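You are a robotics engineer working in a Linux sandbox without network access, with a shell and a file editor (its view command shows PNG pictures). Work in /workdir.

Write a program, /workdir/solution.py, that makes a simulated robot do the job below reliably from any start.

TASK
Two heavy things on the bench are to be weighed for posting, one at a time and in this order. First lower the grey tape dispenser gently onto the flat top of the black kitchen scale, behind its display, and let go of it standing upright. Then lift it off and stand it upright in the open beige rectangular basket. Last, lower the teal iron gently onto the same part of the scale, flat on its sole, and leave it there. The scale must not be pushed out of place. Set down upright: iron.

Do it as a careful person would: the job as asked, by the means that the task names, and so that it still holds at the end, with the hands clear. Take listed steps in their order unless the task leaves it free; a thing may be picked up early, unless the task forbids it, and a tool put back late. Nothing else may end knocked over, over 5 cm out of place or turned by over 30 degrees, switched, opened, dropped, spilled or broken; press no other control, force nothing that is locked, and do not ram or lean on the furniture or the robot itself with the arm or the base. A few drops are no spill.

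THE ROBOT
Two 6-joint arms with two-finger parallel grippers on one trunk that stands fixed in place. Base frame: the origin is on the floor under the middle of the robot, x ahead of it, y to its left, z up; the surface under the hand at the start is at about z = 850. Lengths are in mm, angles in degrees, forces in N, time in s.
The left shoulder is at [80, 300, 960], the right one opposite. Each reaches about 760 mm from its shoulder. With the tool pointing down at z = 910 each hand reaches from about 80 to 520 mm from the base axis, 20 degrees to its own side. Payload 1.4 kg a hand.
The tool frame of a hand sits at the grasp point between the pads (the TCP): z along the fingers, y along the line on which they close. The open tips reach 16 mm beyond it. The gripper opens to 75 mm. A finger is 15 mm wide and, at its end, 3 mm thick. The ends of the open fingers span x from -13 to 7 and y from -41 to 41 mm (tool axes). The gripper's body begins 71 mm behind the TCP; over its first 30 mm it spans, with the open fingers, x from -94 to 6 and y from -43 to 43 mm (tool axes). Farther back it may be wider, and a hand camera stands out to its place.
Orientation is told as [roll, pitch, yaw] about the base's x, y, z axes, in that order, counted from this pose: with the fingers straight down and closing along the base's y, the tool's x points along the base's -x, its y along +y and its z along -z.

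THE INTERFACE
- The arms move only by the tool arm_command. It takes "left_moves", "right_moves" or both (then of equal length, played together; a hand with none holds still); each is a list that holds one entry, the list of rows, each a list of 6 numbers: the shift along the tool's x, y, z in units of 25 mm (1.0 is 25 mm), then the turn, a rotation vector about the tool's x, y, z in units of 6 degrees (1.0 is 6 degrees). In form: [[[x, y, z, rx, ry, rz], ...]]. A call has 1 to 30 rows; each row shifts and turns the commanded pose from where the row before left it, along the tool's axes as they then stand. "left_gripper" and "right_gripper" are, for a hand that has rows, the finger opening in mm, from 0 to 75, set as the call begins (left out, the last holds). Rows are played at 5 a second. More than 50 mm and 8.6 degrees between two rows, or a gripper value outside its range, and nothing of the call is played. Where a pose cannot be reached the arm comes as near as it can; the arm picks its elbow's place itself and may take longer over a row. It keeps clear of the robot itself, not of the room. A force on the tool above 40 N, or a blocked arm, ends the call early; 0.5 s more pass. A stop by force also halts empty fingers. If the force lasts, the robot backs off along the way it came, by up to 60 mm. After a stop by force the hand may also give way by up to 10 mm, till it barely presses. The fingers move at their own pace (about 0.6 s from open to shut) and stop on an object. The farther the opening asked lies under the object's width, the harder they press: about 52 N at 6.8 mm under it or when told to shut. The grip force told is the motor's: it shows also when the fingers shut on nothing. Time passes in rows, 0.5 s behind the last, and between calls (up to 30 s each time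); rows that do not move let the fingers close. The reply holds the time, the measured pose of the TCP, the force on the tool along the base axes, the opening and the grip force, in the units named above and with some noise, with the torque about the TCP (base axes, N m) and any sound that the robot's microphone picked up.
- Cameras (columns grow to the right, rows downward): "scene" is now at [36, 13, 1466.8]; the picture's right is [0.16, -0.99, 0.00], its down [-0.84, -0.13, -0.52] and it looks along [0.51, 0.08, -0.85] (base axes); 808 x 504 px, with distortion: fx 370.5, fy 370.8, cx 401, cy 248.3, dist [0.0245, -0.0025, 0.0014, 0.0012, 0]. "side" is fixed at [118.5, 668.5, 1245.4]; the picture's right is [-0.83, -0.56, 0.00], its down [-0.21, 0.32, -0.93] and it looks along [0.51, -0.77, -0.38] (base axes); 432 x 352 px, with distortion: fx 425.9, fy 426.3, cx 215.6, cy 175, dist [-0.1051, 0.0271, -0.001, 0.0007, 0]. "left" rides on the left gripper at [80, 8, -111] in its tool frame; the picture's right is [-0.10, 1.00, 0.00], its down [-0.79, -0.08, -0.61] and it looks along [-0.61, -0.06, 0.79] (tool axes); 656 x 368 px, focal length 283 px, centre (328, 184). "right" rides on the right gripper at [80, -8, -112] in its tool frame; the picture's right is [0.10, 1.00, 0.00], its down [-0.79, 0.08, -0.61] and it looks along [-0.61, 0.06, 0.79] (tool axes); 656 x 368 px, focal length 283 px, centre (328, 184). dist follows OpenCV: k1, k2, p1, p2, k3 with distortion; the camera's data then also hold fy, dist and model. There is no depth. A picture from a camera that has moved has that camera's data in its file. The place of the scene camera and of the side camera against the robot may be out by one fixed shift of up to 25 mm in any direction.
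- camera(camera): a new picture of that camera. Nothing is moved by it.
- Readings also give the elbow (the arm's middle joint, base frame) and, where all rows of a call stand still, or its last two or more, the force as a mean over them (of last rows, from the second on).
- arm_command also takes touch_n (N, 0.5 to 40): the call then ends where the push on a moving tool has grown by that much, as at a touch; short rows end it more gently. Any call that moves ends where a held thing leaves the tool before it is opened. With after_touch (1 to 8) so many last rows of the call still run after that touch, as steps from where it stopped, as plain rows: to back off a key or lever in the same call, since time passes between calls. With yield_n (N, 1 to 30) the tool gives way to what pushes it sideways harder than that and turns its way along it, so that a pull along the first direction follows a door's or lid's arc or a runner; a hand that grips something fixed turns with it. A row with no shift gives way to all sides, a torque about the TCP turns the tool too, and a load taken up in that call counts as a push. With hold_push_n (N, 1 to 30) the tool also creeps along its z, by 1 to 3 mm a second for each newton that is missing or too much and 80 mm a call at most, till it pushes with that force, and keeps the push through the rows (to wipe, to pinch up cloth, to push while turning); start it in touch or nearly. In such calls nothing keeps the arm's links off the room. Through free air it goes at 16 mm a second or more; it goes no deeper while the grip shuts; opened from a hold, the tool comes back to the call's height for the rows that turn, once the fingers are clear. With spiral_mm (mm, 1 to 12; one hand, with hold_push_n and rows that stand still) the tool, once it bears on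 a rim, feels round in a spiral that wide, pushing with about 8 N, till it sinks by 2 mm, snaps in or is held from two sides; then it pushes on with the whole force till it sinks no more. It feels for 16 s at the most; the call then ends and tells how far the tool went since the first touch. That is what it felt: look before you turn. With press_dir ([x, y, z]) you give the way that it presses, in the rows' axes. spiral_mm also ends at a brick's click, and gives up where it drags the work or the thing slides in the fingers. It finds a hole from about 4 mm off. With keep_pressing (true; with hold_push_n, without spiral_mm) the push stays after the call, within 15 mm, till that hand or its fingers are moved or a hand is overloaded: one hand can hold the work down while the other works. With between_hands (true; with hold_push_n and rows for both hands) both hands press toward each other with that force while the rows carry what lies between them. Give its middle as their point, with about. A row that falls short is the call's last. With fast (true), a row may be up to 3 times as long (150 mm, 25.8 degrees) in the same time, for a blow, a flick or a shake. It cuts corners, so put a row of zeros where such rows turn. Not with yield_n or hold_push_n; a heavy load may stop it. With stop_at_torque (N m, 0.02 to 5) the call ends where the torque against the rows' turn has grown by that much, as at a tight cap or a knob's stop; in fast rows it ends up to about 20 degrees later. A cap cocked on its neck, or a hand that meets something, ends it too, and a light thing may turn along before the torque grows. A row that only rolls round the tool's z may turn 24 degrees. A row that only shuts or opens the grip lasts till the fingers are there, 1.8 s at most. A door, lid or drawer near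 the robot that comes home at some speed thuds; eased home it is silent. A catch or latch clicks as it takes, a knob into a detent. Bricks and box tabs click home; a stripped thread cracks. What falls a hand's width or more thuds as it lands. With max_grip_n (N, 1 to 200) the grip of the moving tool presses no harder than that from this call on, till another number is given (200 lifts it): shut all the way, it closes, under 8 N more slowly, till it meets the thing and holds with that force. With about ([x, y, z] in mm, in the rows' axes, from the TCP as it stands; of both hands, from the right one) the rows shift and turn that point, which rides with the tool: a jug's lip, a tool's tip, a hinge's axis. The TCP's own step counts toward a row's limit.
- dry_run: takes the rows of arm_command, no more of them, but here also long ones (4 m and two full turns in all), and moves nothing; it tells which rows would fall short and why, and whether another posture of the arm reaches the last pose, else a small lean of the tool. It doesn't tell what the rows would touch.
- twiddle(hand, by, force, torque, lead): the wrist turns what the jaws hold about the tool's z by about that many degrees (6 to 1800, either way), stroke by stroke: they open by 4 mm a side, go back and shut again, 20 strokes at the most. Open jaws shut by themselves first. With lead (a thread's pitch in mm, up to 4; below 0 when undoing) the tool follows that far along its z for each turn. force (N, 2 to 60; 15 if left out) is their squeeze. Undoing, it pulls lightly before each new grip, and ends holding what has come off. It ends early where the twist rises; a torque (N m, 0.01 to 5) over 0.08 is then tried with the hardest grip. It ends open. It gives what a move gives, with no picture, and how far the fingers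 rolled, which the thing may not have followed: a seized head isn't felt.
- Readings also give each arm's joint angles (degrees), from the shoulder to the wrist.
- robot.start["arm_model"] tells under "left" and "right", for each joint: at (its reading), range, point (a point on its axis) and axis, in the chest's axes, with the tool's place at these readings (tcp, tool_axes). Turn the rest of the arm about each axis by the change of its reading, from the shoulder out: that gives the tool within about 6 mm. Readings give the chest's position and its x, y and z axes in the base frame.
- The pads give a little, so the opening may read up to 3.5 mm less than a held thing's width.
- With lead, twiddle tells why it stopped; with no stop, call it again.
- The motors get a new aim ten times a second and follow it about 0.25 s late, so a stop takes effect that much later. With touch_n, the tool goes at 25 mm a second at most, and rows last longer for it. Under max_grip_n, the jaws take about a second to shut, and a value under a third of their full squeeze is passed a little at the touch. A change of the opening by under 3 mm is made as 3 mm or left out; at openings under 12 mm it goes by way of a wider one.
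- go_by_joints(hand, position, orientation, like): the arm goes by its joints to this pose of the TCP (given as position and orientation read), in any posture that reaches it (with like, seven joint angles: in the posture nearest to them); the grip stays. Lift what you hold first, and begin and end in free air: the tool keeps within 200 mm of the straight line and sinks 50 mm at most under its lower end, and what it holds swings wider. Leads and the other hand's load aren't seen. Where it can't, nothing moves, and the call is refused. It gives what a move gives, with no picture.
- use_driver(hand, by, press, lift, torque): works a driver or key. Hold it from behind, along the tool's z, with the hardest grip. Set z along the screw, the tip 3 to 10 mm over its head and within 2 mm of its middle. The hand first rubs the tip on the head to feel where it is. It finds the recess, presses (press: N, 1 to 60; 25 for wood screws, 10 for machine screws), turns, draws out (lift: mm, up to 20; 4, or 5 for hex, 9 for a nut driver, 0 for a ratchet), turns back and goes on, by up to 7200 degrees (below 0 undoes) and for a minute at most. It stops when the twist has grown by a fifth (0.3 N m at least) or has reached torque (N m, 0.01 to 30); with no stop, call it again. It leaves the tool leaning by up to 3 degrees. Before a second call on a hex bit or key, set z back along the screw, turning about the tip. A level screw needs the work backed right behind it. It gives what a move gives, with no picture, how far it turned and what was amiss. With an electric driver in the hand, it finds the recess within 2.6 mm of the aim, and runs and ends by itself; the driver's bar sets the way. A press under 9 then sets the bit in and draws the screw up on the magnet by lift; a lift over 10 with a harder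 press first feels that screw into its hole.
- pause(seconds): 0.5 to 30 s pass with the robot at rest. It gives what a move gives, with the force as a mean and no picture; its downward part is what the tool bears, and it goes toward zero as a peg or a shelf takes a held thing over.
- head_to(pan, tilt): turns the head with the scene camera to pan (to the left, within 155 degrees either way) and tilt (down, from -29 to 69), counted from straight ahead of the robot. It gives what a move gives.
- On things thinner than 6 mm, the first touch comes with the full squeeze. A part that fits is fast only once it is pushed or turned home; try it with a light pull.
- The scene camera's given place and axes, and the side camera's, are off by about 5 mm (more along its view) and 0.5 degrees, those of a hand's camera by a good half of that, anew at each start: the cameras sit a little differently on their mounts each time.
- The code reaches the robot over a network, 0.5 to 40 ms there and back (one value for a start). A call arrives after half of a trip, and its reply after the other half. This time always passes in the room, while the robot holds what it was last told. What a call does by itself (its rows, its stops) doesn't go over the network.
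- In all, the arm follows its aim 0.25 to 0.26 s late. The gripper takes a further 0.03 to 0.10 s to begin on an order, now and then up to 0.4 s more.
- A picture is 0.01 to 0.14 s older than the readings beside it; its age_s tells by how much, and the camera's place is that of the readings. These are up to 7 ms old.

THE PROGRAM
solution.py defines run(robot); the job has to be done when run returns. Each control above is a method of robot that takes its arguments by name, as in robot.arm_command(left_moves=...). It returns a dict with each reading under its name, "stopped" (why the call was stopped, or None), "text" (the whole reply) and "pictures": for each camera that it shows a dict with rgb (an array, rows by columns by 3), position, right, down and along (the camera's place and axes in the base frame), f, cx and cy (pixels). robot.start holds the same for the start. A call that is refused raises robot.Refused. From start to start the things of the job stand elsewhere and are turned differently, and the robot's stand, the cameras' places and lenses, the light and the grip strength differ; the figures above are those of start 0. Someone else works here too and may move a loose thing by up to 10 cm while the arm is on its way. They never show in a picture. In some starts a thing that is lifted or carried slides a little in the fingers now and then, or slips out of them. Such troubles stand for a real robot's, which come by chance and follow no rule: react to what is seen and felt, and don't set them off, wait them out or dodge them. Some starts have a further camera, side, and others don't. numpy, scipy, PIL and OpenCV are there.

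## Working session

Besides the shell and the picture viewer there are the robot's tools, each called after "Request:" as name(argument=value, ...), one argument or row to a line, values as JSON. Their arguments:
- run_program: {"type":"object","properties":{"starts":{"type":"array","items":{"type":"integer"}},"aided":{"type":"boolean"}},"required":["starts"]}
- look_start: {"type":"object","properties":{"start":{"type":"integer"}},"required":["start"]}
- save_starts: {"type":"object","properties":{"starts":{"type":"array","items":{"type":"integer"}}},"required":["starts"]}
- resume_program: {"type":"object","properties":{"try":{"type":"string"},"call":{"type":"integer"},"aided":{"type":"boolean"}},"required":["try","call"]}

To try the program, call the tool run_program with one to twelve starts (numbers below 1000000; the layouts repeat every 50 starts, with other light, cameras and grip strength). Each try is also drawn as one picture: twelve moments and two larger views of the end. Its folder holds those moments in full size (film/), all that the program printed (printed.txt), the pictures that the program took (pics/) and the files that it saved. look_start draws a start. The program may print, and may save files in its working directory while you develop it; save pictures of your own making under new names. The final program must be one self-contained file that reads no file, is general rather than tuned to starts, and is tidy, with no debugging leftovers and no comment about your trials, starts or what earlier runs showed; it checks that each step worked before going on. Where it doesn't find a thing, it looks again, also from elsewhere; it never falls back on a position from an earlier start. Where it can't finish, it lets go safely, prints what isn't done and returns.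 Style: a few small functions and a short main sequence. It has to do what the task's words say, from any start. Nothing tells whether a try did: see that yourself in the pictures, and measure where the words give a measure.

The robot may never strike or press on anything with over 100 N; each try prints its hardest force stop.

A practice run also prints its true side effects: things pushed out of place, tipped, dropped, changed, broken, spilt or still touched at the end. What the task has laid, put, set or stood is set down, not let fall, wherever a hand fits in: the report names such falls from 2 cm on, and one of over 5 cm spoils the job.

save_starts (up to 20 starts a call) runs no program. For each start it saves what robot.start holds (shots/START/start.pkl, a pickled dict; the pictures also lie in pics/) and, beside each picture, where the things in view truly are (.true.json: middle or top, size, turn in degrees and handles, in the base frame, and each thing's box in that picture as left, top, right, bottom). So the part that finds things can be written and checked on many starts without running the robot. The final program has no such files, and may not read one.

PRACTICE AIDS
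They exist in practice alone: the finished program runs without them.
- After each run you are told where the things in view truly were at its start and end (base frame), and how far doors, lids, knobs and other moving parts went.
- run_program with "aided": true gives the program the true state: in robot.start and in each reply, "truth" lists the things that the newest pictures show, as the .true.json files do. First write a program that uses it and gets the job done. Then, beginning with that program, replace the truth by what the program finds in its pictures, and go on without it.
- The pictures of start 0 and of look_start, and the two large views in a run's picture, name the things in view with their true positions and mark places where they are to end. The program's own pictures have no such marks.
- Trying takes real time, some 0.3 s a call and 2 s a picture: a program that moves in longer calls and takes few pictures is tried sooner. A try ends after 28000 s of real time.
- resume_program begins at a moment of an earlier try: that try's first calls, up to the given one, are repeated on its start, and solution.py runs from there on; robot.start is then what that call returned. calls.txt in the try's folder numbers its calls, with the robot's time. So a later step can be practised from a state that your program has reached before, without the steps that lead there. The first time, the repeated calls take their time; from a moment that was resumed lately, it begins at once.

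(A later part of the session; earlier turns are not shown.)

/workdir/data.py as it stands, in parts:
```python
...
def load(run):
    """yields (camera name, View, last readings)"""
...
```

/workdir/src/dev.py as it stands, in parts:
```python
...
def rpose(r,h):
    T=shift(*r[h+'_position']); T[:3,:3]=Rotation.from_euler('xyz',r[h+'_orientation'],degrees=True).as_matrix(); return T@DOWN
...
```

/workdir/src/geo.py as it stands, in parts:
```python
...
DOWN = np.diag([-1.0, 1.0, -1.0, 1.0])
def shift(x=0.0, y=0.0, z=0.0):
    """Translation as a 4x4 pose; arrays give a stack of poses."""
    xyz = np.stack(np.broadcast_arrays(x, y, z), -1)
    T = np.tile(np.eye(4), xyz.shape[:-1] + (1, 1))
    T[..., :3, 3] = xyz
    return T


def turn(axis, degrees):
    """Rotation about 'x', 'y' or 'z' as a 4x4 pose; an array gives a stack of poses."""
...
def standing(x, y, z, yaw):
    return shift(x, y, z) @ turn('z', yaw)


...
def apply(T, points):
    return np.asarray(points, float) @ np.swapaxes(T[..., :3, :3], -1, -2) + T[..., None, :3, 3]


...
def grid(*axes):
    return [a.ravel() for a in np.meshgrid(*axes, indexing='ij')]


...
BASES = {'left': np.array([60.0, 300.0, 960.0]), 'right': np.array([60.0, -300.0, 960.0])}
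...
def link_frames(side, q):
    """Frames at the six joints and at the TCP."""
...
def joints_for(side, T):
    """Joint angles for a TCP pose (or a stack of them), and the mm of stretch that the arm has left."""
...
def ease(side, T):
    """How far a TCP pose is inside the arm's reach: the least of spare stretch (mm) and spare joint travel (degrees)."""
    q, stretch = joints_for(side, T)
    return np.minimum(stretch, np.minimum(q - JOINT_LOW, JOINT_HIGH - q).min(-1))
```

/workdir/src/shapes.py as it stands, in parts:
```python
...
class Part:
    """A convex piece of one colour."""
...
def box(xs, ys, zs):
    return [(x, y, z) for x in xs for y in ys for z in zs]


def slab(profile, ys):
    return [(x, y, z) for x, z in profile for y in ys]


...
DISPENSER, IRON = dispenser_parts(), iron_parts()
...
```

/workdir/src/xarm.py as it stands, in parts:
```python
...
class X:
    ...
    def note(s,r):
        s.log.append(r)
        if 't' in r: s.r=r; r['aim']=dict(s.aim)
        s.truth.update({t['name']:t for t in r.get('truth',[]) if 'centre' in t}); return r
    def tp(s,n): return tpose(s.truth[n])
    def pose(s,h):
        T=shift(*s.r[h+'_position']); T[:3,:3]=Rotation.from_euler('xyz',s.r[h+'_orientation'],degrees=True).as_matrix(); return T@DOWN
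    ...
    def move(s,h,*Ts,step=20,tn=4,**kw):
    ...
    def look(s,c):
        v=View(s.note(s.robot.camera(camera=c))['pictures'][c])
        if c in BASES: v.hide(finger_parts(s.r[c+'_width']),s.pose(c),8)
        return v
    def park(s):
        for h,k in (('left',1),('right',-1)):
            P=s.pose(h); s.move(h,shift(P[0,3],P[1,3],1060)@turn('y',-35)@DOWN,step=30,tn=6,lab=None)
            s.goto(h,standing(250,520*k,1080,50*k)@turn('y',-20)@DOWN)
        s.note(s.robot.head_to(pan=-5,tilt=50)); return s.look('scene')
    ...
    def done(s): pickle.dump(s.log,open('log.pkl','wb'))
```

View /workdir/start0/pics/000_scene.png

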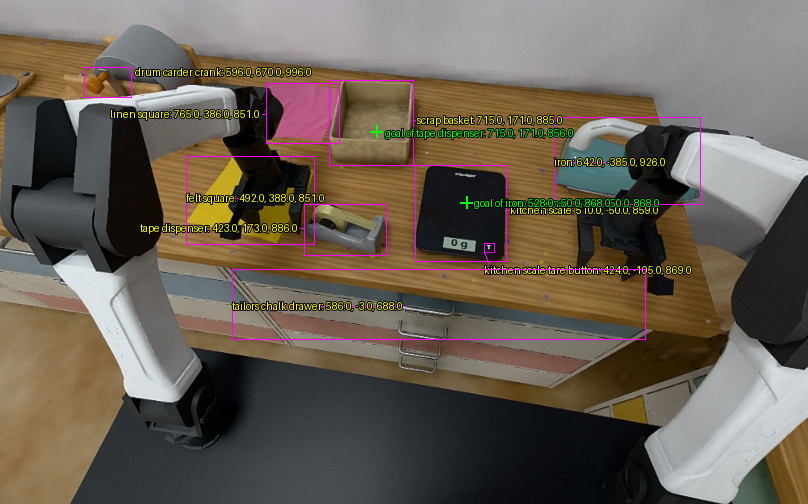

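```bash
cd /workdir; cat mont.py; cat t1.py; ls runs/013_start3 runs/013_start3/*; python3 -c "
import pickle
d=pickle.load(open('shots/3/start.pkl','rb'))
print(d.keys()); 
for k in d:
    if k not in('pictures','text'): print(k,d[k])
"
```

```text
import sys, cv2, numpy as np
def mont(files, out, cols=2, scale=1.0, labels=None):
    ims=[]
    for i,f in enumerate(files):
        im=cv2.imread(f) if isinstance(f,str) else f.copy()
        if im is None: continue
        im=cv2.resize(im,None,fx=scale,fy=scale,interpolation=cv2.INTER_AREA if scale<1 else cv2.INTER_CUBIC)
        lab=labels[i] if labels else (f[-40:] if isinstance(f,str) else '')
        cv2.putText(im,str(lab),(5,15),0,0.5,(0,0,255),1)
        ims.append(im)
    h=max(i.shape[0] for i in ims); w=max(i.shape[1] for i in ims)
    rows=(len(ims)+cols-1)//cols
    M=np.zeros((rows*h,cols*w,3),np.uint8)
    for k,im in enumerate(ims):
        M[k//cols*h:k//cols*h+im.shape[0],k%cols*w:k%cols*w+im.shape[1]]=im
    cv2.imwrite(out,M)
if __name__=='__main__':
    mont(sys.argv[4:],sys.argv[1],int(sys.argv[2]),float(sys.argv[3]))
import sys,time; sys.path.insert(0,'src')
from dev import *
for run in sorted(glob.glob(sys.argv[1])):
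    v=views(run,['scene'])[0]; o=run[5:]+' '
    for n,parts in NAMES.items():
        t0=time.time(); T,share,m=search(v,parts,850); t=tpose(v.truth[n])
        o+=f"| {n[:4]} {T[0,3]-t[0,3]:4.0f}{T[1,3]-t[1,3]:4.0f} {wrap(yaw_of(T)-yaw_of(t),180 if 'bask' in n else 360):5.1f} s{share:.2f} m{m:.2f} {time.time()-t0:.1f}s"
    print(o)
runs/013_start3/calls.txt
runs/013_start3/film.png
runs/013_start3/log.pkl
runs/013_start3/out.txt
runs/013_start3/printed.txt
runs/013_start3/solution.py

runs/013_start3:
calls.txt
film
film.png
log.pkl
out.txt
pics
printed.txt
solution.py

runs/013_start3/film:
00_0s.png
01_7s.png
02_19s.png
03_29s.png
04_42s.png
05_52s.png
06_63s.png
07_74s.png
08_85s.png
09_96s.png
10_108s.png
11_120s.png

runs/013_start3/pics:
000_left.json
000_left.png
000_right.json
000_right.png
000_scene.json
000_scene.png
000_side.json
000_side.png
007_scene.json
007_scene.png
011_left.json
011_left.png
014_left.json
014_left.png
018_left.json
018_left.png
039_left.json
039_left.png
048_left.json
048_left.png
050_left.json
050_left.png
055_left.json
055_left.png
076_left.json
076_left.png
085_left.json
085_left.png
087_left.json
087_left.png
092_left.json
092_left.png
112_left.json
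112_left.png
dict_keys(['stopped', 'text', 't', 'left_position', 'left_orientation', 'left_ft_force', 'left_moment', 'left_width', 'left_gripper_force', 'left_joint angles', 'left_elbow', 'right_position', 'right_orientation', 'right_ft_force', 'right_moment', 'right_width', 'right_gripper_force', 'right_joint angles', 'right_elbow', 'chest position', 'chest axes', 'head pan, tilt', 'pictures', 'arm_model'])
stopped None
t 0.0
left_position [397.9, 298.2, 887.3]
left_orientation [-0.6, -0.3, -0.4]
left_ft_force [-0.4, 0.4, -0.1]
left_moment [-0.07, -0.03, 0.0]
left_width 75.1
left_gripper_force 0.0
left_joint angles [0.1, 26.5, 0.0, 93.0, 60.2, 89.4, -0.3]
left_elbow [198.0, 299.9, 1196.1]
right_position [389.4, -220.7, 886.1]
right_orientation [0.6, -0.5, 0.1]
right_ft_force [1.0, -0.7, -0.2]
right_moment [-0.02, 0.0, -0.03]
right_width 75.1
right_gripper_force 0.0
right_joint angles [11.8, 26.2, 0.0, 93.7, 59.5, 89.6, 11.7]
right_elbow [194.0, -272.0, 1196.9]
chest position [0.1, 0.1, 960.1]
chest axes [[1.0, 0.0, 0.0], [0.0, 1.0, 0.0], [0.0, 0.0, 1.0]]
head pan, tilt [-11.7, 56.5]
arm_model {'left': {'at': [0.05, 26.47, 0.0, 93.04, 60.16, 89.45, -0.33], 'range': [[-148.0, 173.0], [-88.0, 118.0], [0.0, 0.0], [2.0, 175.0], [-88.0, 88.0], [2.0, 178.0], [-118.0, 118.0]], 'point': [[60.0, 300.0, -40.9], [80.0, 300.0, 0.0], [80.0, 300.0, 0.0], [197.7, 299.8, 236.3], [440.4, 299.6, 167.8], [480.4, 299.6, 94.0], [441.1, 299.3, 58.5]], 'axis': [[0.0, 0.0, -1.0], [0.0009, 1.0, 0.0], [0.0, 0.0, 0.0], [0.0009, 1.0, 0.0], [0.0009, 1.0, 0.0], [1.0, -0.0009, 0.0056], [-0.0056, 0.0097, 0.9999]], 'slides': [False, False, False, False, False, False, False], 'tcp': [397.8, 298.3, -72.7], 'tool_axes': [[-1.0, 0.0066, -0.0057], [0.0067, 0.9999, -0.0096], [0.0056, -0.0097, -0.9999]]}, 'right':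 {'at': [11.81, 26.2, 0.0, 93.65, 59.5, 89.56, 11.7], 'range': [[-148.0, 173.0], [-88.0, 118.0], [0.0, 0.0], [2.0, 175.0], [-88.0, 88.0], [2.0, 178.0], [-118.0, 118.0]], 'point': [[60.0, -300.0, -40.9], [79.6, -295.9, 0.0], [79.6, -295.9, 0.0], [193.7, -272.0, 236.9], [430.9, -222.4, 166.9], [470.4, -214.2, 93.4], [432.1, -221.9, 57.7]], 'axis': [[0.0, 0.0, 1.0], [-0.2046, 0.9788, 0.0], [0.0, 0.0, 0.0], [-0.2046, 0.9788, 0.0], [-0.2046, 0.9788, 0.0], [-0.9788, -0.2046, -0.0113], [0.0095, 0.0098, -0.9999]], 'slides': [False, False, False, False, False, False, False], 'tcp': [389.3, -220.7, -73.8], 'tool_axes': [[-1.0, -0.0019, -0.0095], [-0.002, 1.0, 0.0097], [0.0095, 0.0098, -0.9999]]}}
```

```bash
cd /workdir; cat > a1.py <<'E'
import sys; sys.path.insert(0,'src')
from dev import *
for run,h,n in [('runs/008_start3','right','iron'),('runs/013_start15','left','tape dispenser'),('runs/013_start8','left','tape dispenser'),('runs/012_start11','left','tape dispenser')]:
    log=pickle.load(open(run+'/log.pkl','rb')); print(run); c=0; r0=None
    for k,r in enumerate(log):
        if 't' not in r: continue
        t=[t for t in r.get('truth',[]) if t['name']==n and 'centre' in t]
        if not t or r[h+'_gripper_force']<10: r0=None; continue
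        t=t[0]; P=rpose(r,h); rel=np.array(t['centre'])-P[:3,3]
        if r0 is None: r0=rel; c=0
        c+=1
        if c in(1,2,3,4,7,8,9,10,11): print(k,P[:3,3],rel-r0,t['tilt'],t['yaw'],t['foot_top_z'][0])
    if 'start3' in run: print(t)
E
python3 a1.py | head -70; head -12 runs/013_start3/calls.txt | cut -c1-250; cat runs/013_start3/printed.txt | head
```

```text
runs/008_start3
32 [ 470.1 -297.   975.2] [0. 0. 0.] 0 -144.0 850.0
34 [ 470.2 -296.5  975.7] [-0.1 -0.5 -0.5] 0 -144.0 850.0
35 [ 470.6 -297.1  976.4] [-0.5  0.1 -1.2] 0 -144.0 850.0
36 [ 470.8 -297.5  976.9] [-0.7  0.5 -1.7] 0 -144.0 850.0
39 [ 470.9 -297.8  977.6] [-0.8  0.8 -2.4] 0 -143.0 850.0
40 [ 469.1 -299.6 1011.4] [-2.  -0.4 -3.2] 1 -144.0 881.0
42 [ 468.5 -298.4 1016. ] [-1.4 -1.6 -2.8] 1 -144.0 886.0
43 [ 468.8 -299.3 1015.7] [-1.7  0.3 -2.5] 1 -144.0 886.0
45 [ 478.9  -54.4 1024.1] [-9.8  3.4 -4.9] 0 -111.0 894.0
[{'name': 'iron', 'centre': [484.0, -33.0, 944.0], 'size': [280.0, 115.0, 151.0], 'yaw': -111.0, 'tilt': 0, 'foot_top_z': [868.0, 1019.0], 'handles': [[481.0, -43.0, 997.0]]}]
runs/013_start15
15 [384.9 110.1 863.4] [0. 0. 0.] 0 -68.0 850.0
17 [385.6 110.2 863.8] [ 0.3 -0.1 -0.4] 0 -68.0 850.0
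18 [382.4 111.8 889. ] [ 0.5 -0.7 -1.6] 2 -68.0 872.0
19 [388.  134.8 908.5] [  2.9  -9.7 -45.1] 0 -69.0 850.0
21 [374.9 140.6 921.8] [0. 0. 0.] 1 -68.0 850.0
31 [375.1 133.2 865.1] [0. 0. 0.] 0 -68.0 850.0
33 [375.7 132.7 865.7] [-0.6  0.5 -0.6] 0 -68.0 850.0
34 [372.4 133.7 891.5] [-0.3  0.5 -1.4] 1 -69.0 874.0
35 [375.6 173.4 893.9] [-1.5 -1.2 -0.8] 1 -68.0 877.0
38 [369.2 134.5 896.6] [-1.1 -0.3 -0.5] 1 -69.0 880.0
39 [376.4 172.7 893.9] [-1.3 -0.5 -0.8] 1 -68.0 877.0
40 [369.2 133.  897.1] [-1.1  0.2 -1. ] 1 -69.0 880.0
41 [375.9 172.5 894.6] [-1.8 -1.3 -0.5] 1 -68.0 877.0
42 [368.8 135.1 896.9] [-0.7  0.1 -0.8] 1 -69.0 880.0
61 [374.8 131.4 862.8] [0. 0. 0.] 0 -68.0 850.0
63 [375.2 130.9 863.3] [-0.4  0.5 -0.5] 0 -68.0 850.0
64 [373.1 132.3 888.4] [-0.3  0.1 -1.6] 1 -68.0 873.0
65 [376.3 171.8 892.5] [-0.5 -0.4 -0.7] 1 -68.0 878.0
68 [370.3 134.8 894.6] [-0.5  0.6 -0.8] 1 -68.0 880.0
69 [377.2 172.6 891.8] [-0.4 -1.2 -1. ] 1 -68.0 877.0
70 [370.5 134.1 895.6] [ 0.3  0.3 -0.8] 1 -68.0 881.0
71 [377.4 171.  893.3] [-0.6 -0.6 -0.5] 1 -68.0 879.0
72 [371.4 133.6 895.3] [ 0.4 -0.2 -0.5] 1 -68.0 881.0
runs/013_start8
15 [439.6 240.3 866.6] [0. 0. 0.] 0 132.0 850.0
17 [440.2 240.2 867.2] [-0.6  0.1 -0.6] 0 132.0 850.0
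18 [438.6 240.7 891.5] [-1.   0.6 -4.9] 1 132.0 868.0
19 [438.7 280.7 891.5] [-0.1 -1.4 -4.9] 1 132.0 869.0
22 [438.2 240.4 893. ] [-0.6 -0.1 -4.4] 1 131.0 870.0
23 [437.5 281.4 892.5] [-0.9 -2.1 -4.9] 1 132.0 870.0
24 [437.7 240.4 893.4] [-0.1 -0.1 -4.8] 1 131.0 871.0
25 [438.9 279.6 892.8] [-1.3 -1.3 -7.2] 2 132.0 867.0
26 [437.2 240.1 893.7] [-0.6  0.2 -7.1] 2 131.0 867.0
45 [439.5 240.5 866.7] [0. 0. 0.] 0 132.0 850.0
47 [440.2 240.5 867.2] [-0.7  0.  -0.5] 0 132.0 850.0
48 [437.5 240.9 891.1] [ 0.   0.6 -1.4] 1 132.0 871.0
49 [435.7 280.2 890.2] [-0.2 -1.7 -0.5] 1 132.0 871.0
52 [436.1 240.1 892.5] [-0.6  0.4 -4.8] 1 131.0 870.0
53 [436.8 280.4 892. ] [-0.3 -1.9 -4.3] 1 131.0 870.0
54 [435.9 240.2 893.1] [-0.4 -0.7 -5.4] 2 131.0 870.0
55 [436.2 279.3 892.2] [-0.7 -0.8 -4.5] 1 131.0 870.0
56 [436.2 241.7 892.9] [-0.7 -0.2 -5.2] 1 131.0 870.0
75 [441.6 237.4 865.9] [0. 0. 0.] 0 131.0 850.0
77 [442.3 237.3 866.4] [-0.7  0.1 -0.5] 0 131.0 850.0
78 [439.9 237.9 889.9] [-0.3 -0.5 -1. ] 1 131.0 871.0
79 [443.  272.5 902. ] [ -0.4  -2.1 -35.1] 1 130.0 850.0
82 [443.4 238.3 903. ] [ -0.8   1.1 -36.1] 1 131.0 850.0
83 [443.8 273.8 902.2] [ -0.2  -1.4 -36.3] 0 131.0 850.0
84 [440.9 237.  902.5] [ -0.3   0.4 -36.6] 1 131.0 850.0
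85 [443.1 273.3 902.4] [ -0.5  -1.9 -35.5] 0 131.0 850.0
86 [444.2 240.4 902.9] [ -0.6   1.  -36. ] 1 131.0 850.0
runs/012_start11
1 1.8 s arm_command
2 3.0 s go_by_joints
3 4.8 s arm_command
4 6.2 s go_by_joints
5 7.3 s head_to
6 7.3 s camera
7 9.2 s go_by_joints
8 9.9 s arm_command
9 11.9 s pause
10 11.9 s camera
11 13.4 s arm_command
12 13.4 s camera
```

```bash
cd /workdir; cat > src/room.py <<'E'
from shapes import *
# ---------------------------------------------------------------- clearances

BENCH, PAN, FLOOR, RIM = 850.0, 18.0, 6.0, 70.0


def along_lines(lines, spacing=8):
    """Points along polylines and along their mirror images in y."""
    points = [np.linspace(a, b, int(np.linalg.norm(np.subtract(a, b)) / spacing) + 2) for line in lines for a, b in zip(line, line[1:])]
    return np.concatenate([np.concatenate(points) * [1, s, 1] for s in (1, -1)])


def hand_points(opening):
    """Edges of the fingers, the gripper's body and the camera, in tool axes."""
    h = opening / 2
    fingers = along_lines([[(7, h, -71), (7, h, 16), (7, h + 23, -60)], [(-11, h, 12), (-50, h + 23, -71)]])
    body = along_lines([[(7, 0, -71), (7, 45, -71), (-94, 45, -71), (-94, 0, -71)], [(-94, 45, -71), (-80, 45, -170), (7, 45, -140)],
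                        [(7, 25, -100), (97, 29, -98), (111, 29, -116), (78, 29, -142)], [(97, 0, -98), (111, 0, -116)]], 22)
    return np.vstack([fingers, body])


WALLS = ([Part('', box((s * 94, s * 100), (-85, 85), (0, RIM))) for s in (1, -1)]
         + [Part('', box((-100, 100), (s * 79, s * 85), (0, RIM))) for s in (1, -1)])
HANDLE = [Part('', box((-55, 103), (-16, 16), (113, 145))), Part('', box((-46, -33), (-14, 14), (138, 149))),
          Part('', slab([(-96, 50), (-64, 50), (-40, 113), (-40, 145), (-72, 126)], (-16, 16))),
          Part('', slab([(111, 50), (143, 50), (136, 116), (95, 145), (87, 113)], (-16, 16)))]
SOLIDS = {'dispenser': [Part('', box((-75, 75), (-29, 29), (0, 72)))], 'scale': [Part('', box((-110, 110), (-85, 85), (0, PAN)))],
          'basket': WALLS, 'iron': IRON[:1] + HANDLE + [Part('', box((-5, 35), (-20, 20), (74, 82)))]}


def clearance(points, places, bench=True):
    """The least distance (mm) of each set of points from the things at `places`, and from the bench."""
    least = points[..., 2].min(-1) - BENCH if bench else np.full(points.shape[:-2], 200.0)
    for name, T in places.items():
        local = (points - T[:3, 3]).astype(np.float32) @ T[:3, :3].astype(np.float32)
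        near = (np.abs(local - np.float32([0, 0, 50])) < [210, 160, 170]).all(-1)
        distance = np.full(near.shape, 200.0)
        distance[near] = np.min([(local[near] @ p.planes[:, :3].T + p.planes[:, 3]).max(1) for p in SOLIDS[name]], 0)
        least = np.minimum(least, distance.min(-1))
    return least
E
cat > mk.sh <<'E'
cat src/geo.py src/shapes.py src/room.py src/see.py src/xarm.py $1 | grep -v -E '^from (geo|shapes|see|xarm|room) import' > solution.py
E
cat > x8.py <<'E'
NM={'dispenser':'tape dispenser','scale':'kitchen scale','basket':'scrap basket','iron':'iron'}
def places(x): return {k:x.tp(n) for k,n in NM.items() if n in x.truth}
def travel(x,h,T):
    a,b=joints_for(h,x.goal[h])[0],joints_for(h,T)[0]; s=np.linspace(0,1,13)
    best=None
    for lift in (0,8,16,24,32):
        q=a+s[:,None]*(b-a); q[:,1]-=lift*np.sin(np.pi*s)**.7
        Ts=np.array([link_frames(h,k)[-1] for k in q]); c=clearance(apply(Ts,hand_points(75)),places(x))[1:-1].min()
        if best is None or c>best[0]: best=(c,Ts)
        if c>45: break
    x.move(h,*best[1][1:],step=40,tn=7,rest=1,lab=None)
def run(robot):
    x=X(robot); rng=np.random.default_rng(1)
    try:
        # step away from the iron
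        for h,k in (('left',1),('right',-1)):
            P=x.pose(h); x.note(robot.camera(camera='scene'))
            opts=[shift(30*np.cos(a),30*np.sin(a),8) for a in np.arange(8)*np.pi/4]
            c=[clearance(apply(shift(z=np.arange(20,140,20))@D@P,hand_points(75)),places(x),False).min() for D in opts]
            x.watch='iron'; x.move(h,opts[int(np.argmax(c))]@P,lab='away'); x.move(h,shift(z=150)@x.goal[h],lab='up')
        x.park()
        for h,k,names in (('left',1,['dispenser','scale','basket']),('right',-1,['iron','scale'])):
            for n in names:
                T=places(x)[n]; rad=np.degrees(np.arctan2(T[1,3]-BASES[h][1],T[0,3]-60))
                tilt,dev,back=grid([0,15,30,45,58,66],[-70,-35,0,35,70],[70,130,190])
                V=shift(*T[:2,3],900+70*(n=='iron'))@turn('z',rad+dev)@turn('y',-tilt)@DOWN@shift(z=-back); V=shift(z=40)@V
                ok=np.flatnonzero((ease(h,V)>6)&(clearance(apply(V,hand_points(75)),places(x))>42))
                for i in rng.permutation(ok)[:7]:
                    travel(x,h,V[i]); x.look(h); x.log[-1]['want']=(n,tilt[i],dev[i],back[i])
            travel(x,h,standing(250,520*k,1080,50*k)@turn('y',-20)@DOWN); x.look('scene')
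    finally: x.done()
E
sh mk.sh x8.py; python3 -c "import solution"
```

```text
(no output)
```

Request:
run_program(
  starts=[3,55,16,62,7,68],
  aided=true,
)

```text
start 3: the program crashed; ended at 3 s after 3 calls; force stops 0; side effects: none; picture: runs/014_start3/film.png
truly, at the start (base frame, mm): tape dispenser middle [352.0, 125.0, 886.0], turned -96.0 degrees; kitchen scale pan top [478.0, -50.0, 868.0], turned -90.0 degrees; scrap basket top [687.0, 166.0, 856.0], turned -13.0 degrees; iron middle [462.0, -304.0, 926.0], turned -140.0 degrees; felt square middle [442.0, 388.0, 851.0], its own corners [[350.0, 498.0, 851.0], [331.0, 302.0, 851.0], [528.0, 282.0, 852.0], [548.0, 478.0, 851.0]], 100% lying open; iron heat dial middle [450.0, -314.0, 929.0], turned to 0.0 degrees (shut 0.0, open 270.0); kitchen scale tare button middle [374.0, -105.0, 869.0], slid to -0.0 (shut 0.0, open 2.0); kitchen scale middle [460.0, -50.0, 859.0], turned -90.0 degrees; scrap basket middle [687.0, 166.0, 885.0], turned -13.0 degrees; tailors chalk drawer middle [536.0, -3.0, 688.0], slid to 0.0 (shut 0.0, open 382.0); linen square middle [715.0, 386.0, 851.0], its own corners [[606.0, 483.0, 852.0], [615.0, 288.0, 851.0], [812.0, 296.0, 853.0], [803.0, 490.0, 853.0]], 100% lying open; drum carder crank middle [546.0, 670.0, 996.0], turned to 0.0 degrees (shut 0.0, open 360.0)
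truly, at the end (base frame, mm): tape dispenser middle [352.0, 125.0, 886.0], turned -96.0 degrees; kitchen scale pan top [478.0, -50.0, 868.0], turned -90.0 degrees; scrap basket top [687.0, 166.0, 856.0], turned -13.0 degrees; iron middle [462.0, -304.0, 926.0], turned -140.0 degrees; iron heat dial middle [450.0, -314.0, 929.0], turned to 0.0 degrees (shut 0.0, open 270.0); kitchen scale tare button middle [374.0, -105.0, 869.0], slid to -0.0 (shut 0.0, open 2.0); felt square middle [442.0, 388.0, 851.0], its own corners [[350.0, 498.0, 851.0], [331.0, 302.0, 851.0], [528.0, 282.0, 852.0], [548.0, 478.0, 851.0]], 100% lying open; kitchen scale middle [460.0, -50.0, 859.0], turned -90.0 degrees; tailors chalk drawer middle [536.0, -3.0, 688.0], slid to 0.0 (shut 0.0, open 382.0); scrap basket middle [687.0, 166.0, 885.0], turned -13.0 degrees; linen square middle [715.0, 386.0, 851.0], its own corners [[606.0, 483.0, 852.0], [615.0, 288.0, 851.0], [812.0, 296.0, 853.0], [803.0, 490.0, 853.0]], 100% lying open; drum carder crank middle [546.0, 670.0, 996.0], turned to 0.0 degrees (shut 0.0, open 360.0); drum carder drum middle [650.0, 670.0, 960.0], turned to 0.0 degrees (shut 0.0, open 360.0)
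truly, parts that move: iron heat dial turns from 0 (shut) to 270 (open) degrees: 0 at the start, 0 to 0 on the way, 0 at the end; kitchen scale tare button slides from 0 (shut) to 2 (open) mm: -0 at the start, -0 to -0 on the way, -0 at the end; tailors chalk drawer slides from 0 (shut) to 382 (open) mm: 0 at the start, 0 to 0 on the way, 0 at the end; drum carder crank turns from 0 (shut) to 360 (open) degrees: 0 at the start, 0 to 0 on the way, 0 at the end; drum carder drum turns from 0 (shut) to 360 (open) degrees: 0 at the start, 0 to 0 on the way, 0 at the end
Traceback (most recent call last):
  File "solution.py", line 530, in run
    x.watch='iron'; x.move(h,opts[int(np.argmax(c))]@P,lab='away'); x.move(h,shift(z=150)@x.goal[h],lab='up')
                                                                    ~~~~~~^^^^^^^^^^^^^^^^^^^^^^^^^^^^^^^^^^^
  File "solution.py", line 488, in move
    s.play(h,aims[1:],**kw)
    ~~~~~~^^^^^^^^^^^^^^^^^
  File "solution.py", line 478, in play
    assert not s.r['stopped'] and not any('reach' in k for k in s.r), s.r['text'][:200]
           ^^^^^^^^^^^^^^^^^^^^^^^^^^^^^^^^^^^^^^^^^^^^^^^^^^^^^^^^^
AssertionError: t: 2.9
left_position: [397.3, 327.4, 1010.5]
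left_orientation: [-0.4, -0.7, -0.3]
left_ft_force: [-2.2, -0.4, -2.1]
left_moment: [-0.03, 0.01, -0.03]
left_width: 75.1
left_gripper_force: 0.1
left_join

start 55: the program crashed; ended at 3 s after 3 calls; force stops 0; side effects: none; picture: runs/014_start55/film.png
truly, at the start (base frame, mm): tape dispenser middle [360.0, 115.0, 886.0], turned 84.0 degrees; kitchen scale pan top [478.0, -100.0, 868.0], turned -90.0 degrees; scrap basket top [675.0, 92.0, 856.0], turned -88.0 degrees; iron middle [593.0, -438.0, 926.0], turned -14.0 degrees; felt square middle [442.0, 338.0, 851.0], its own corners [[350.0, 448.0, 851.0], [331.0, 252.0, 851.0], [528.0, 232.0, 852.0], [548.0, 428.0, 851.0]], 100% lying open; kitchen scale tare button middle [374.0, -155.0, 869.0], slid to -0.0 (shut 0.0, open 2.0); kitchen scale middle [460.0, -100.0, 859.0], turned -90.0 degrees; iron heat dial middle [608.0, -442.0, 929.0], turned to 0.0 degrees (shut 0.0, open 270.0); linen square middle [715.0, 336.0, 851.0], its own corners [[606.0, 433.0, 852.0], [615.0, 238.0, 851.0], [812.0, 246.0, 853.0], [803.0, 440.0, 853.0]], 100% lying open; tailors chalk drawer middle [536.0, -53.0, 688.0], slid to 0.0 (shut 0.0, open 382.0); scrap basket middle [675.0, 92.0, 885.0], turned -88.0 degrees; drum carder crank middle [546.0, 620.0, 996.0], turned to 0.0 degrees (shut 0.0, open 360.0); drum carder drum middle [650.0, 620.0, 960.0], turned to 0.0 degrees (shut 0.0, open 360.0)
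truly, at the end (base frame, mm): tape dispenser middle [360.0, 115.0, 886.0], turned 84.0 degrees; kitchen scale pan top [478.0, -100.0, 868.0], turned -90.0 degrees; scrap basket top [675.0, 92.0, 856.0], turned -88.0 degrees; iron middle [593.0, -438.0, 926.0], turned -14.0 degrees; kitchen scale tare button middle [374.0, -155.0, 869.0], slid to -0.0 (shut 0.0, open 2.0); felt square middle [442.0, 338.0, 851.0], its own corners [[350.0, 448.0, 851.0], [331.0, 252.0, 851.0], [528.0, 232.0, 852.0], [548.0, 428.0, 851.0]], 100% lying open; kitchen scale middle [460.0, -100.0, 859.0], turned -90.0 degrees; iron heat dial middle [608.0, -442.0, 929.0], turned to 0.0 degrees (shut 0.0, open 270.0); drum carder crank middle [546.0, 620.0, 996.0], turned to 0.0 degrees (shut 0.0, open 360.0); tailors chalk drawer middle [536.0, -53.0, 688.0], slid to 0.0 (shut 0.0, open 382.0); linen square middle [715.0, 336.0, 851.0], its own corners [[606.0, 433.0, 852.0], [615.0, 238.0, 851.0], [812.0, 246.0, 853.0], [803.0, 440.0, 853.0]], 100% lying open; drum carder drum middle [650.0, 620.0, 960.0], turned to 0.0 degrees (shut 0.0, open 360.0); scrap basket middle [675.0, 92.0, 885.0], turned -88.0 degrees
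truly, parts that move: kitchen scale tare button slides from 0 (shut) to 2 (open) mm: -0 at the start, -0 to -0 on the way, -0 at the end; iron heat dial turns from 0 (shut) to 270 (open) degrees: 0 at the start, 0 to 0 on the way, 0 at the end; tailors chalk drawer slides from 0 (shut) to 382 (open) mm: 0 at the start, 0 to 0 on the way, 0 at the end; drum carder crank turns from 0 (shut) to 360 (open) degrees: 0 at the start, 0 to 0 on the way, 0 at the end; drum carder drum turns from 0 (shut) to 360 (open) degrees: 0 at the start, 0 to 0 on the way, 0 at the end
Traceback (most recent call last):
  File "solution.py", line 530, in run
    x.watch='iron'; x.move(h,opts[int(np.argmax(c))]@P,lab='away'); x.move(h,shift(z=150)@x.goal[h],lab='up')
                                                                    ~~~~~~^^^^^^^^^^^^^^^^^^^^^^^^^^^^^^^^^^^
  File "solution.py", line 488, in move
    s.play(h,aims[1:],**kw)
    ~~~~~~^^^^^^^^^^^^^^^^^
  File "solution.py", line 478, in play
    assert not s.r['stopped'] and not any('reach' in k for k in s.r), s.r['text'][:200]
           ^^^^^^^^^^^^^^^^^^^^^^^^^^^^^^^^^^^^^^^^^^^^^^^^^^^^^^^^^
AssertionError: t: 3.0
left_position: [394.8, 332.3, 1007.2]
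left_orientation: [0.4, 0.3, 0.1]
left_ft_force: [-3.4, -0.4, -3.8]
left_moment: [0.0, -0.03, 0.01]
left_width: 75.0
left_gripper_force: 0.2
left_joint ang

start 16: the program crashed; ended at 3 s after 3 calls; force stops 0; side effects: none; picture: runs/014_start16/film.png
truly, at the start (base frame, mm): tape dispenser middle [437.0, 134.0, 886.0], turned -150.0 degrees; kitchen scale pan top [528.0, -100.0, 868.0], turned -90.0 degrees; scrap basket top [810.0, 94.0, 856.0], turned -141.0 degrees; iron middle [634.0, -438.0, 926.0], turned 37.0 degrees; felt square middle [492.0, 338.0, 851.0], its own corners [[400.0, 448.0, 851.0], [381.0, 252.0, 851.0], [578.0, 232.0, 852.0], [598.0, 428.0, 851.0]], 100% lying open; kitchen scale tare button middle [424.0, -155.0, 869.0], slid to -0.0 (shut 0.0, open 2.0); kitchen scale middle [510.0, -100.0, 859.0], turned -90.0 degrees; iron heat dial middle [646.0, -429.0, 929.0], turned to 0.0 degrees (shut 0.0, open 270.0); tailors chalk drawer middle [586.0, -53.0, 688.0], slid to 0.0 (shut 0.0, open 382.0); linen square middle [765.0, 336.0, 851.0], its own corners [[656.0, 433.0, 852.0], [665.0, 238.0, 851.0], [862.0, 246.0, 853.0], [853.0, 440.0, 853.0]], 100% lying open; drum carder crank middle [596.0, 620.0, 996.0], turned to 0.0 degrees (shut 0.0, open 360.0); drum carder drum middle [700.0, 620.0, 960.0], turned to 0.0 degrees (shut 0.0, open 360.0)
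truly, at the end (base frame, mm): tape dispenser middle [437.0, 134.0, 886.0], turned -150.0 degrees; kitchen scale pan top [528.0, -100.0, 868.0], turned -90.0 degrees; scrap basket top [810.0, 94.0, 856.0], turned -141.0 degrees; iron middle [634.0, -438.0, 926.0], turned 37.0 degrees; kitchen scale tare button middle [424.0, -155.0, 869.0], slid to -0.0 (shut 0.0, open 2.0); felt square middle [492.0, 338.0, 851.0], its own corners [[400.0, 448.0, 851.0], [381.0, 252.0, 851.0], [578.0, 232.0, 852.0], [598.0, 428.0, 851.0]], 100% lying open; kitchen scale middle [510.0, -100.0, 859.0], turned -90.0 degrees; iron heat dial middle [646.0, -429.0, 929.0], turned to 0.0 degrees (shut 0.0, open 270.0); tailors chalk drawer middle [586.0, -53.0, 688.0], slid to 0.0 (shut 0.0, open 382.0); drum carder crank middle [596.0, 620.0, 996.0], turned to 0.0 degrees (shut 0.0, open 360.0); linen square middle [765.0, 336.0, 851.0], its own corners [[656.0, 433.0, 852.0], [665.0, 238.0, 851.0], [862.0, 246.0, 853.0], [853.0, 440.0, 853.0]], 100% lying open
truly, parts that move: kitchen scale tare button slides from 0 (shut) to 2 (open) mm: -0 at the start, -0 to -0 on the way, -0 at the end; iron heat dial turns from 0 (shut) to 270 (open) degrees: 0 at the start, 0 to 0 on the way, 0 at the end; tailors chalk drawer slides from 0 (shut) to 382 (open) mm: 0 at the start, 0 to 0 on the way, 0 at the end; drum carder crank turns from 0 (shut) to 360 (open) degrees: 0 at the start, 0 to 0 on the way, 0 at the end; drum carder drum turns from 0 (shut) to 360 (open) degrees: 0 at the start, 0 to 0 on the way, 0 at the end
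Traceback (most recent call last):
  File "solution.py", line 530, in run
    x.watch='iron'; x.move(h,opts[int(np.argmax(c))]@P,lab='away'); x.move(h,shift(z=150)@x.goal[h],lab='up')
                                                                    ~~~~~~^^^^^^^^^^^^^^^^^^^^^^^^^^^^^^^^^^^
  File "solution.py", line 488, in move
    s.play(h,aims[1:],**kw)
    ~~~~~~^^^^^^^^^^^^^^^^^
  File "solution.py", line 478, in play
    assert not s.r['stopped'] and not any('reach' in k for k in s.r), s.r['text'][:200]
           ^^^^^^^^^^^^^^^^^^^^^^^^^^^^^^^^^^^^^^^^^^^^^^^^^^^^^^^^^
AssertionError: t: 3.0
left_position: [374.7, 322.8, 1018.4]
left_orientation: [-0.4, -0.3, 0.1]
left_ft_force: [-0.6, -0.7, -1.0]
left_moment: [0.01, -0.05, 0.04]
left_width: 75.0
left_gripper_force: 0.0
left_joint

start 62: the program crashed; ended at 3 s after 3 calls; force stops 0; side effects: none; picture: runs/014_start62/film.png
truly, at the start (base frame, mm): tape dispenser middle [446.0, 57.0, 886.0], turned -32.0 degrees; kitchen scale pan top [478.0, -150.0, 868.0], turned -90.0 degrees; scrap basket top [712.0, -31.0, 856.0], turned -62.0 degrees; iron middle [613.0, -395.0, 926.0], turned 92.0 degrees; felt square middle [442.0, 288.0, 851.0], its own corners [[350.0, 398.0, 851.0], [331.0, 202.0, 851.0], [528.0, 182.0, 852.0], [548.0, 378.0, 851.0]], 100% lying open; kitchen scale tare button middle [374.0, -205.0, 869.0], slid to -0.0 (shut 0.0, open 2.0); kitchen scale middle [460.0, -150.0, 859.0], turned -90.0 degrees; iron heat dial middle [612.0, -380.0, 929.0], turned to 0.0 degrees (shut 0.0, open 270.0); tailors chalk drawer middle [536.0, -103.0, 688.0], slid to 0.0 (shut 0.0, open 382.0); linen square middle [715.0, 286.0, 851.0], its own corners [[606.0, 383.0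, 852.0], [615.0, 188.0, 851.0], [812.0, 196.0, 853.0], [803.0, 390.0, 853.0]], 100% lying open; drum carder crank middle [546.0, 570.0, 996.0], turned to 0.0 degrees (shut 0.0, open 360.0); drum carder drum middle [650.0, 570.0, 960.0], turned to 0.0 degrees (shut 0.0, open 360.0); scrap basket middle [712.0, -31.0, 885.0], turned -62.0 degrees; big beads drawer middle [536.0, -103.0, 510.0], slid to 0.0 (shut 0.0, open 382.0)
truly, at the end (base frame, mm): tape dispenser middle [446.0, 57.0, 886.0], turned -32.0 degrees; kitchen scale pan top [478.0, -150.0, 868.0], turned -90.0 degrees; scrap basket top [712.0, -31.0, 856.0], turned -62.0 degrees; iron middle [613.0, -395.0, 926.0], turned 92.0 degrees; kitchen scale tare button middle [374.0, -205.0, 869.0], slid to -0.0 (shut 0.0, open 2.0); felt square middle [442.0, 288.0, 851.0], its own corners [[350.0, 398.0, 851.0], [331.0, 202.0, 851.0], [528.0, 182.0, 852.0], [548.0, 378.0, 851.0]], 100% lying open; kitchen scale middle [460.0, -150.0, 859.0], turned -90.0 degrees; iron heat dial middle [612.0, -380.0, 929.0], turned to 0.0 degrees (shut 0.0, open 270.0); drum carder crank middle [546.0, 570.0, 996.0], turned to 0.0 degrees (shut 0.0, open 360.0); tailors chalk drawer middle [536.0, -103.0, 688.0], slid to 0.0 (shut 0.0, open 382.0); linen square middle [715.0, 286.0, 851.0], its own corners [[606.0, 383.0, 852.0], [615.0, 188.0, 851.0], [812.0, 196.0, 853.0], [803.0, 390.0, 853.0]], 100% lying open; drum carder drum middle [650.0, 570.0, 960.0], turned to 0.0 degrees (shut 0.0, open 360.0); scrap basket middle [712.0, -31.0, 885.0], turned -62.0 degrees; big beads drawer middle [536.0, -103.0, 510.0], slid to 0.0 (shut 0.0, open 382.0)
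truly, parts that move: kitchen scale tare button slides from 0 (shut) to 2 (open) mm: -0 at the start, -0 to -0 on the way, -0 at the end; iron heat dial turns from 0 (shut) to 270 (open) degrees: 0 at the start, 0 to 0 on the way, 0 at the end; tailors chalk drawer slides from 0 (shut) to 382 (open) mm: 0 at the start, 0 to 0 on the way, 0 at the end; drum carder crank turns from 0 (shut) to 360 (open) degrees: 0 at the start, 0 to 0 on the way, 0 at the end; drum carder drum turns from 0 (shut) to 360 (open) degrees: 0 at the start, 0 to 0 on the way, 0 at the end; big beads drawer slides from 0 (shut) to 382 (open) mm: 0 at the start, 0 to 0 on the way, 0 at the end
Traceback (most recent call last):
  File "solution.py", line 530, in run
    x.watch='iron'; x.move(h,opts[int(np.argmax(c))]@P,lab='away'); x.move(h,shift(z=150)@x.goal[h],lab='up')
                                                                    ~~~~~~^^^^^^^^^^^^^^^^^^^^^^^^^^^^^^^^^^^
  File "solution.py", line 488, in move
    s.play(h,aims[1:],**kw)
    ~~~~~~^^^^^^^^^^^^^^^^^
  File "solution.py", line 478, in play
    assert not s.r['stopped'] and not any('reach' in k for k in s.r), s.r['text'][:200]
           ^^^^^^^^^^^^^^^^^^^^^^^^^^^^^^^^^^^^^^^^^^^^^^^^^^^^^^^^^
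AssertionError: t: 2.7
left_position: [417.7, 318.9, 999.2]
left_orientation: [-0.3, -0.5, -0.3]
left_ft_force: [5.2, 0.3, 3.1]
left_moment: [0.02, 0.06, -0.02]
left_width: 75.0
left_gripper_force: 0.1
left_joint ang

start 7: the program crashed; ended at 3 s after 3 calls; force stops 0; side effects: none; picture: runs/014_start7/film.png
truly, at the start (base frame, mm): tape dispenser middle [368.0, 162.0, 886.0], turned 1.0 degrees; kitchen scale pan top [478.0, 0.0, 868.0], turned -90.0 degrees; scrap basket top [758.0, 173.0, 856.0], turned -135.0 degrees; iron middle [363.0, -259.0, 926.0], turned -75.0 degrees; iron heat dial middle [367.0, -273.0, 929.0], turned to 0.0 degrees (shut 0.0, open 270.0); felt square middle [442.0, 438.0, 851.0], its own corners [[350.0, 548.0, 851.0], [331.0, 352.0, 851.0], [528.0, 332.0, 852.0], [548.0, 528.0, 851.0]], 100% lying open; kitchen scale tare button middle [374.0, -55.0, 869.0], slid to -0.0 (shut 0.0, open 2.0); kitchen scale middle [460.0, 0.0, 859.0], turned -90.0 degrees; linen square middle [715.0, 436.0, 851.0], its own corners [[606.0, 533.0, 852.0], [615.0, 338.0, 851.0], [812.0, 346.0, 853.0], [803.0, 540.0, 853.0]], 100% lying open; tailors chalk drawer middle [536.0, 47.0, 688.0], slid to 0.0 (shut 0.0, open 382.0); scrap basket middle [758.0, 173.0, 885.0], turned -135.0 degrees
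truly, at the end (base frame, mm): tape dispenser middle [368.0, 162.0, 886.0], turned 1.0 degrees; kitchen scale pan top [478.0, 0.0, 868.0], turned -90.0 degrees; scrap basket top [758.0, 173.0, 856.0], turned -135.0 degrees; iron middle [363.0, -259.0, 926.0], turned -75.0 degrees; iron heat dial middle [367.0, -273.0, 929.0], turned to 0.0 degrees (shut 0.0, open 270.0); felt square middle [442.0, 438.0, 851.0], its own corners [[350.0, 548.0, 851.0], [331.0, 352.0, 851.0], [528.0, 332.0, 852.0], [548.0, 528.0, 851.0]], 100% lying open; kitchen scale tare button middle [374.0, -55.0, 869.0], slid to -0.0 (shut 0.0, open 2.0); kitchen scale middle [460.0, 0.0, 859.0], turned -90.0 degrees; linen square middle [715.0, 436.0, 851.0], its own corners [[606.0, 533.0, 852.0], [615.0, 338.0, 851.0], [812.0, 346.0, 853.0], [803.0, 540.0, 853.0]], 100% lying open; tailors chalk drawer middle [536.0, 47.0, 688.0], slid to 0.0 (shut 0.0, open 382.0); drum carder crank middle [546.0, 720.0, 996.0], turned to 0.0 degrees (shut 0.0, open 360.0); scrap basket middle [758.0, 173.0, 885.0], turned -135.0 degrees
truly, parts that move: iron heat dial turns from 0 (shut) to 270 (open) degrees: 0 at the start, 0 to 0 on the way, 0 at the end; kitchen scale tare button slides from 0 (shut) to 2 (open) mm: -0 at the start, -0 to -0 on the way, -0 at the end; tailors chalk drawer slides from 0 (shut) to 382 (open) mm: 0 at the start, 0 to 0 on the way, 0 at the end; drum carder crank turns from 0 (shut) to 360 (open) degrees: 0 at the start, 0 to 0 on the way, 0 at the end
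Traceback (most recent call last):
  File "solution.py", line 530, in run
    x.watch='iron'; x.move(h,opts[int(np.argmax(c))]@P,lab='away'); x.move(h,shift(z=150)@x.goal[h],lab='up')
                                                                    ~~~~~~^^^^^^^^^^^^^^^^^^^^^^^^^^^^^^^^^^^
  File "solution.py", line 488, in move
    s.play(h,aims[1:],**kw)
    ~~~~~~^^^^^^^^^^^^^^^^^
  File "solution.py", line 478, in play
    assert not s.r['stopped'] and not any('reach' in k for k in s.r), s.r['text'][:200]
           ^^^^^^^^^^^^^^^^^^^^^^^^^^^^^^^^^^^^^^^^^^^^^^^^^^^^^^^^^
AssertionError: t: 2.8
left_position: [393.4, 328.6, 1004.9]
left_orientation: [0.6, 1.0, -0.4]
left_ft_force: [-5.1, -1.6, -3.0]
left_moment: [0.02, -0.03, 0.04]
left_width: 75.0
left_gripper_force: 0.0
left_joint a

start 68: the program crashed; ended at 3 s after 3 calls; force stops 0; side effects: none; picture: runs/014_start68/film.png
truly, at the start (base frame, mm): tape dispenser middle [399.0, 72.0, 886.0], turned -134.0 degrees; kitchen scale pan top [478.0, -100.0, 868.0], turned -90.0 degrees; scrap basket top [743.0, 53.0, 856.0], turned -53.0 degrees; iron middle [489.0, -292.0, 926.0], turned -178.0 degrees; felt square middle [442.0, 338.0, 851.0], its own corners [[350.0, 448.0, 851.0], [331.0, 252.0, 851.0], [528.0, 232.0, 852.0], [548.0, 428.0, 851.0]], 100% lying open; iron heat dial middle [474.0, -293.0, 929.0], turned to 0.0 degrees (shut 0.0, open 270.0); kitchen scale tare button middle [374.0, -155.0, 869.0], slid to -0.0 (shut 0.0, open 2.0); kitchen scale middle [460.0, -100.0, 859.0], turned -90.0 degrees; linen square middle [715.0, 336.0, 851.0], its own corners [[606.0, 433.0, 852.0], [615.0, 238.0, 851.0], [812.0, 246.0, 853.0], [803.0, 440.0, 853.0]], 100%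 lying open; drum carder crank middle [546.0, 620.0, 996.0], turned to 0.0 degrees (shut 0.0, open 360.0); foil board middle [170.0, -750.0, 852.0], turned -180.0 degrees; drum carder drum middle [650.0, 620.0, 960.0], turned to 0.0 degrees (shut 0.0, open 360.0); scrap basket middle [743.0, 53.0, 885.0], turned -53.0 degrees; tailors chalk drawer middle [536.0, -53.0, 688.0], slid to 0.0 (shut 0.0, open 382.0)
truly, at the end (base frame, mm): tape dispenser middle [399.0, 72.0, 886.0], turned -134.0 degrees; kitchen scale pan top [478.0, -100.0, 868.0], turned -90.0 degrees; scrap basket top [743.0, 53.0, 856.0], turned -53.0 degrees; iron middle [489.0, -292.0, 926.0], turned -178.0 degrees; iron heat dial middle [474.0, -293.0, 929.0], turned to 0.0 degrees (shut 0.0, open 270.0); felt square middle [442.0, 338.0, 851.0], its own corners [[350.0, 448.0, 851.0], [331.0, 252.0, 851.0], [528.0, 232.0, 852.0], [548.0, 428.0, 851.0]], 100% lying open; kitchen scale tare button middle [374.0, -155.0, 869.0], slid to -0.0 (shut 0.0, open 2.0); kitchen scale middle [460.0, -100.0, 859.0], turned -90.0 degrees; drum carder crank middle [546.0, 620.0, 996.0], turned to 0.0 degrees (shut 0.0, open 360.0); linen square middle [715.0, 336.0, 851.0], its own corners [[606.0, 433.0, 852.0], [615.0, 238.0, 851.0], [812.0, 246.0, 853.0], [803.0, 440.0, 853.0]], 100% lying open; drum carder drum middle [650.0, 620.0, 960.0], turned to 0.0 degrees (shut 0.0, open 360.0); foil board middle [170.0, -750.0, 852.0], turned -180.0 degrees; tailors chalk drawer middle [536.0, -53.0, 688.0], slid to 0.0 (shut 0.0, open 382.0)
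truly, parts that move: iron heat dial turns from 0 (shut) to 270 (open) degrees: 0 at the start, 0 to 0 on the way, 0 at the end; kitchen scale tare button slides from 0 (shut) to 2 (open) mm: -0 at the start, -0 to -0 on the way, -0 at the end; drum carder crank turns from 0 (shut) to 360 (open) degrees: 0 at the start, 0 to 0 on the way, 0 at the end; drum carder drum turns from 0 (shut) to 360 (open) degrees: 0 at the start, 0 to 0 on the way, 0 at the end; tailors chalk drawer slides from 0 (shut) to 382 (open) mm: 0 at the start, 0 to 0 on the way, 0 at the end
Traceback (most recent call last):
  File "solution.py", line 530, in run
    x.watch='iron'; x.move(h,opts[int(np.argmax(c))]@P,lab='away'); x.move(h,shift(z=150)@x.goal[h],lab='up')
                                                                    ~~~~~~^^^^^^^^^^^^^^^^^^^^^^^^^^^^^^^^^^^
  File "solution.py", line 488, in move
    s.play(h,aims[1:],**kw)
    ~~~~~~^^^^^^^^^^^^^^^^^
  File "solution.py", line 478, in play
    assert not s.r['stopped'] and not any('reach' in k for k in s.r), s.r['text'][:200]
           ^^^^^^^^^^^^^^^^^^^^^^^^^^^^^^^^^^^^^^^^^^^^^^^^^^^^^^^^^
AssertionError: t: 2.7
left_position: [393.6, 328.4, 1005.2]
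left_orientation: [0.4, 0.9, -0.5]
left_ft_force: [2.5, -0.4, -0.1]
left_moment: [-0.01, 0.02, 0.02]
left_width: 74.9
left_gripper_force: 0.0
left_joint an
```

```bash
cd /workdir; python3 - <<'E'
s=open('x8.py').read()
s=s.replace("x.move(h,shift(z=150)@x.goal[h],lab='up')","x.move(h,shift(z=150)@x.goal[h]@turn('y',25),lab='up')")
s=s.replace("    finally: x.done()","    except Exception:\n        import traceback; traceback.print_exc(file=sys.stdout)\n    finally: x.done()")
open('x8.py','w').write(s)
import sys; sys.path.insert(0,'src')
from geo import *
print(np.round((shift(400,300,1040)@DOWN@turn('y',25))[:3],2), ease('left',shift(400,300,1040)@DOWN@turn('y',25)), np.round((turn('y',-25)@DOWN)[:3],2))
E
sh mk.sh x8.py
```

```text
[[-9.10e-01  0.00e+00 -4.20e-01  4.00e+02]
 [ 0.00e+00  1.00e+00  0.00e+00  3.00e+02]
 [ 4.20e-01  0.00e+00 -9.10e-01  1.04e+03]] -44.41609858358399 [[-0.91  0.    0.42  0.  ]
 [ 0.    1.    0.    0.  ]
 [-0.42  0.   -0.91  0.  ]]
```

```bash
cd /workdir; sed -i "s/@turn('y',25),lab='up'/@turn('y',-25),lab='up'/" x8.py; sh mk.sh x8.py; python3 -c "
from solution import *
print(ease('left',shift(400,300,1040)@DOWN@turn('y',-25)),ease('left',shift(520,300,1040)@DOWN@turn('y',-25)))"
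```

```text
24.71261357784943 14.440876135289386
```

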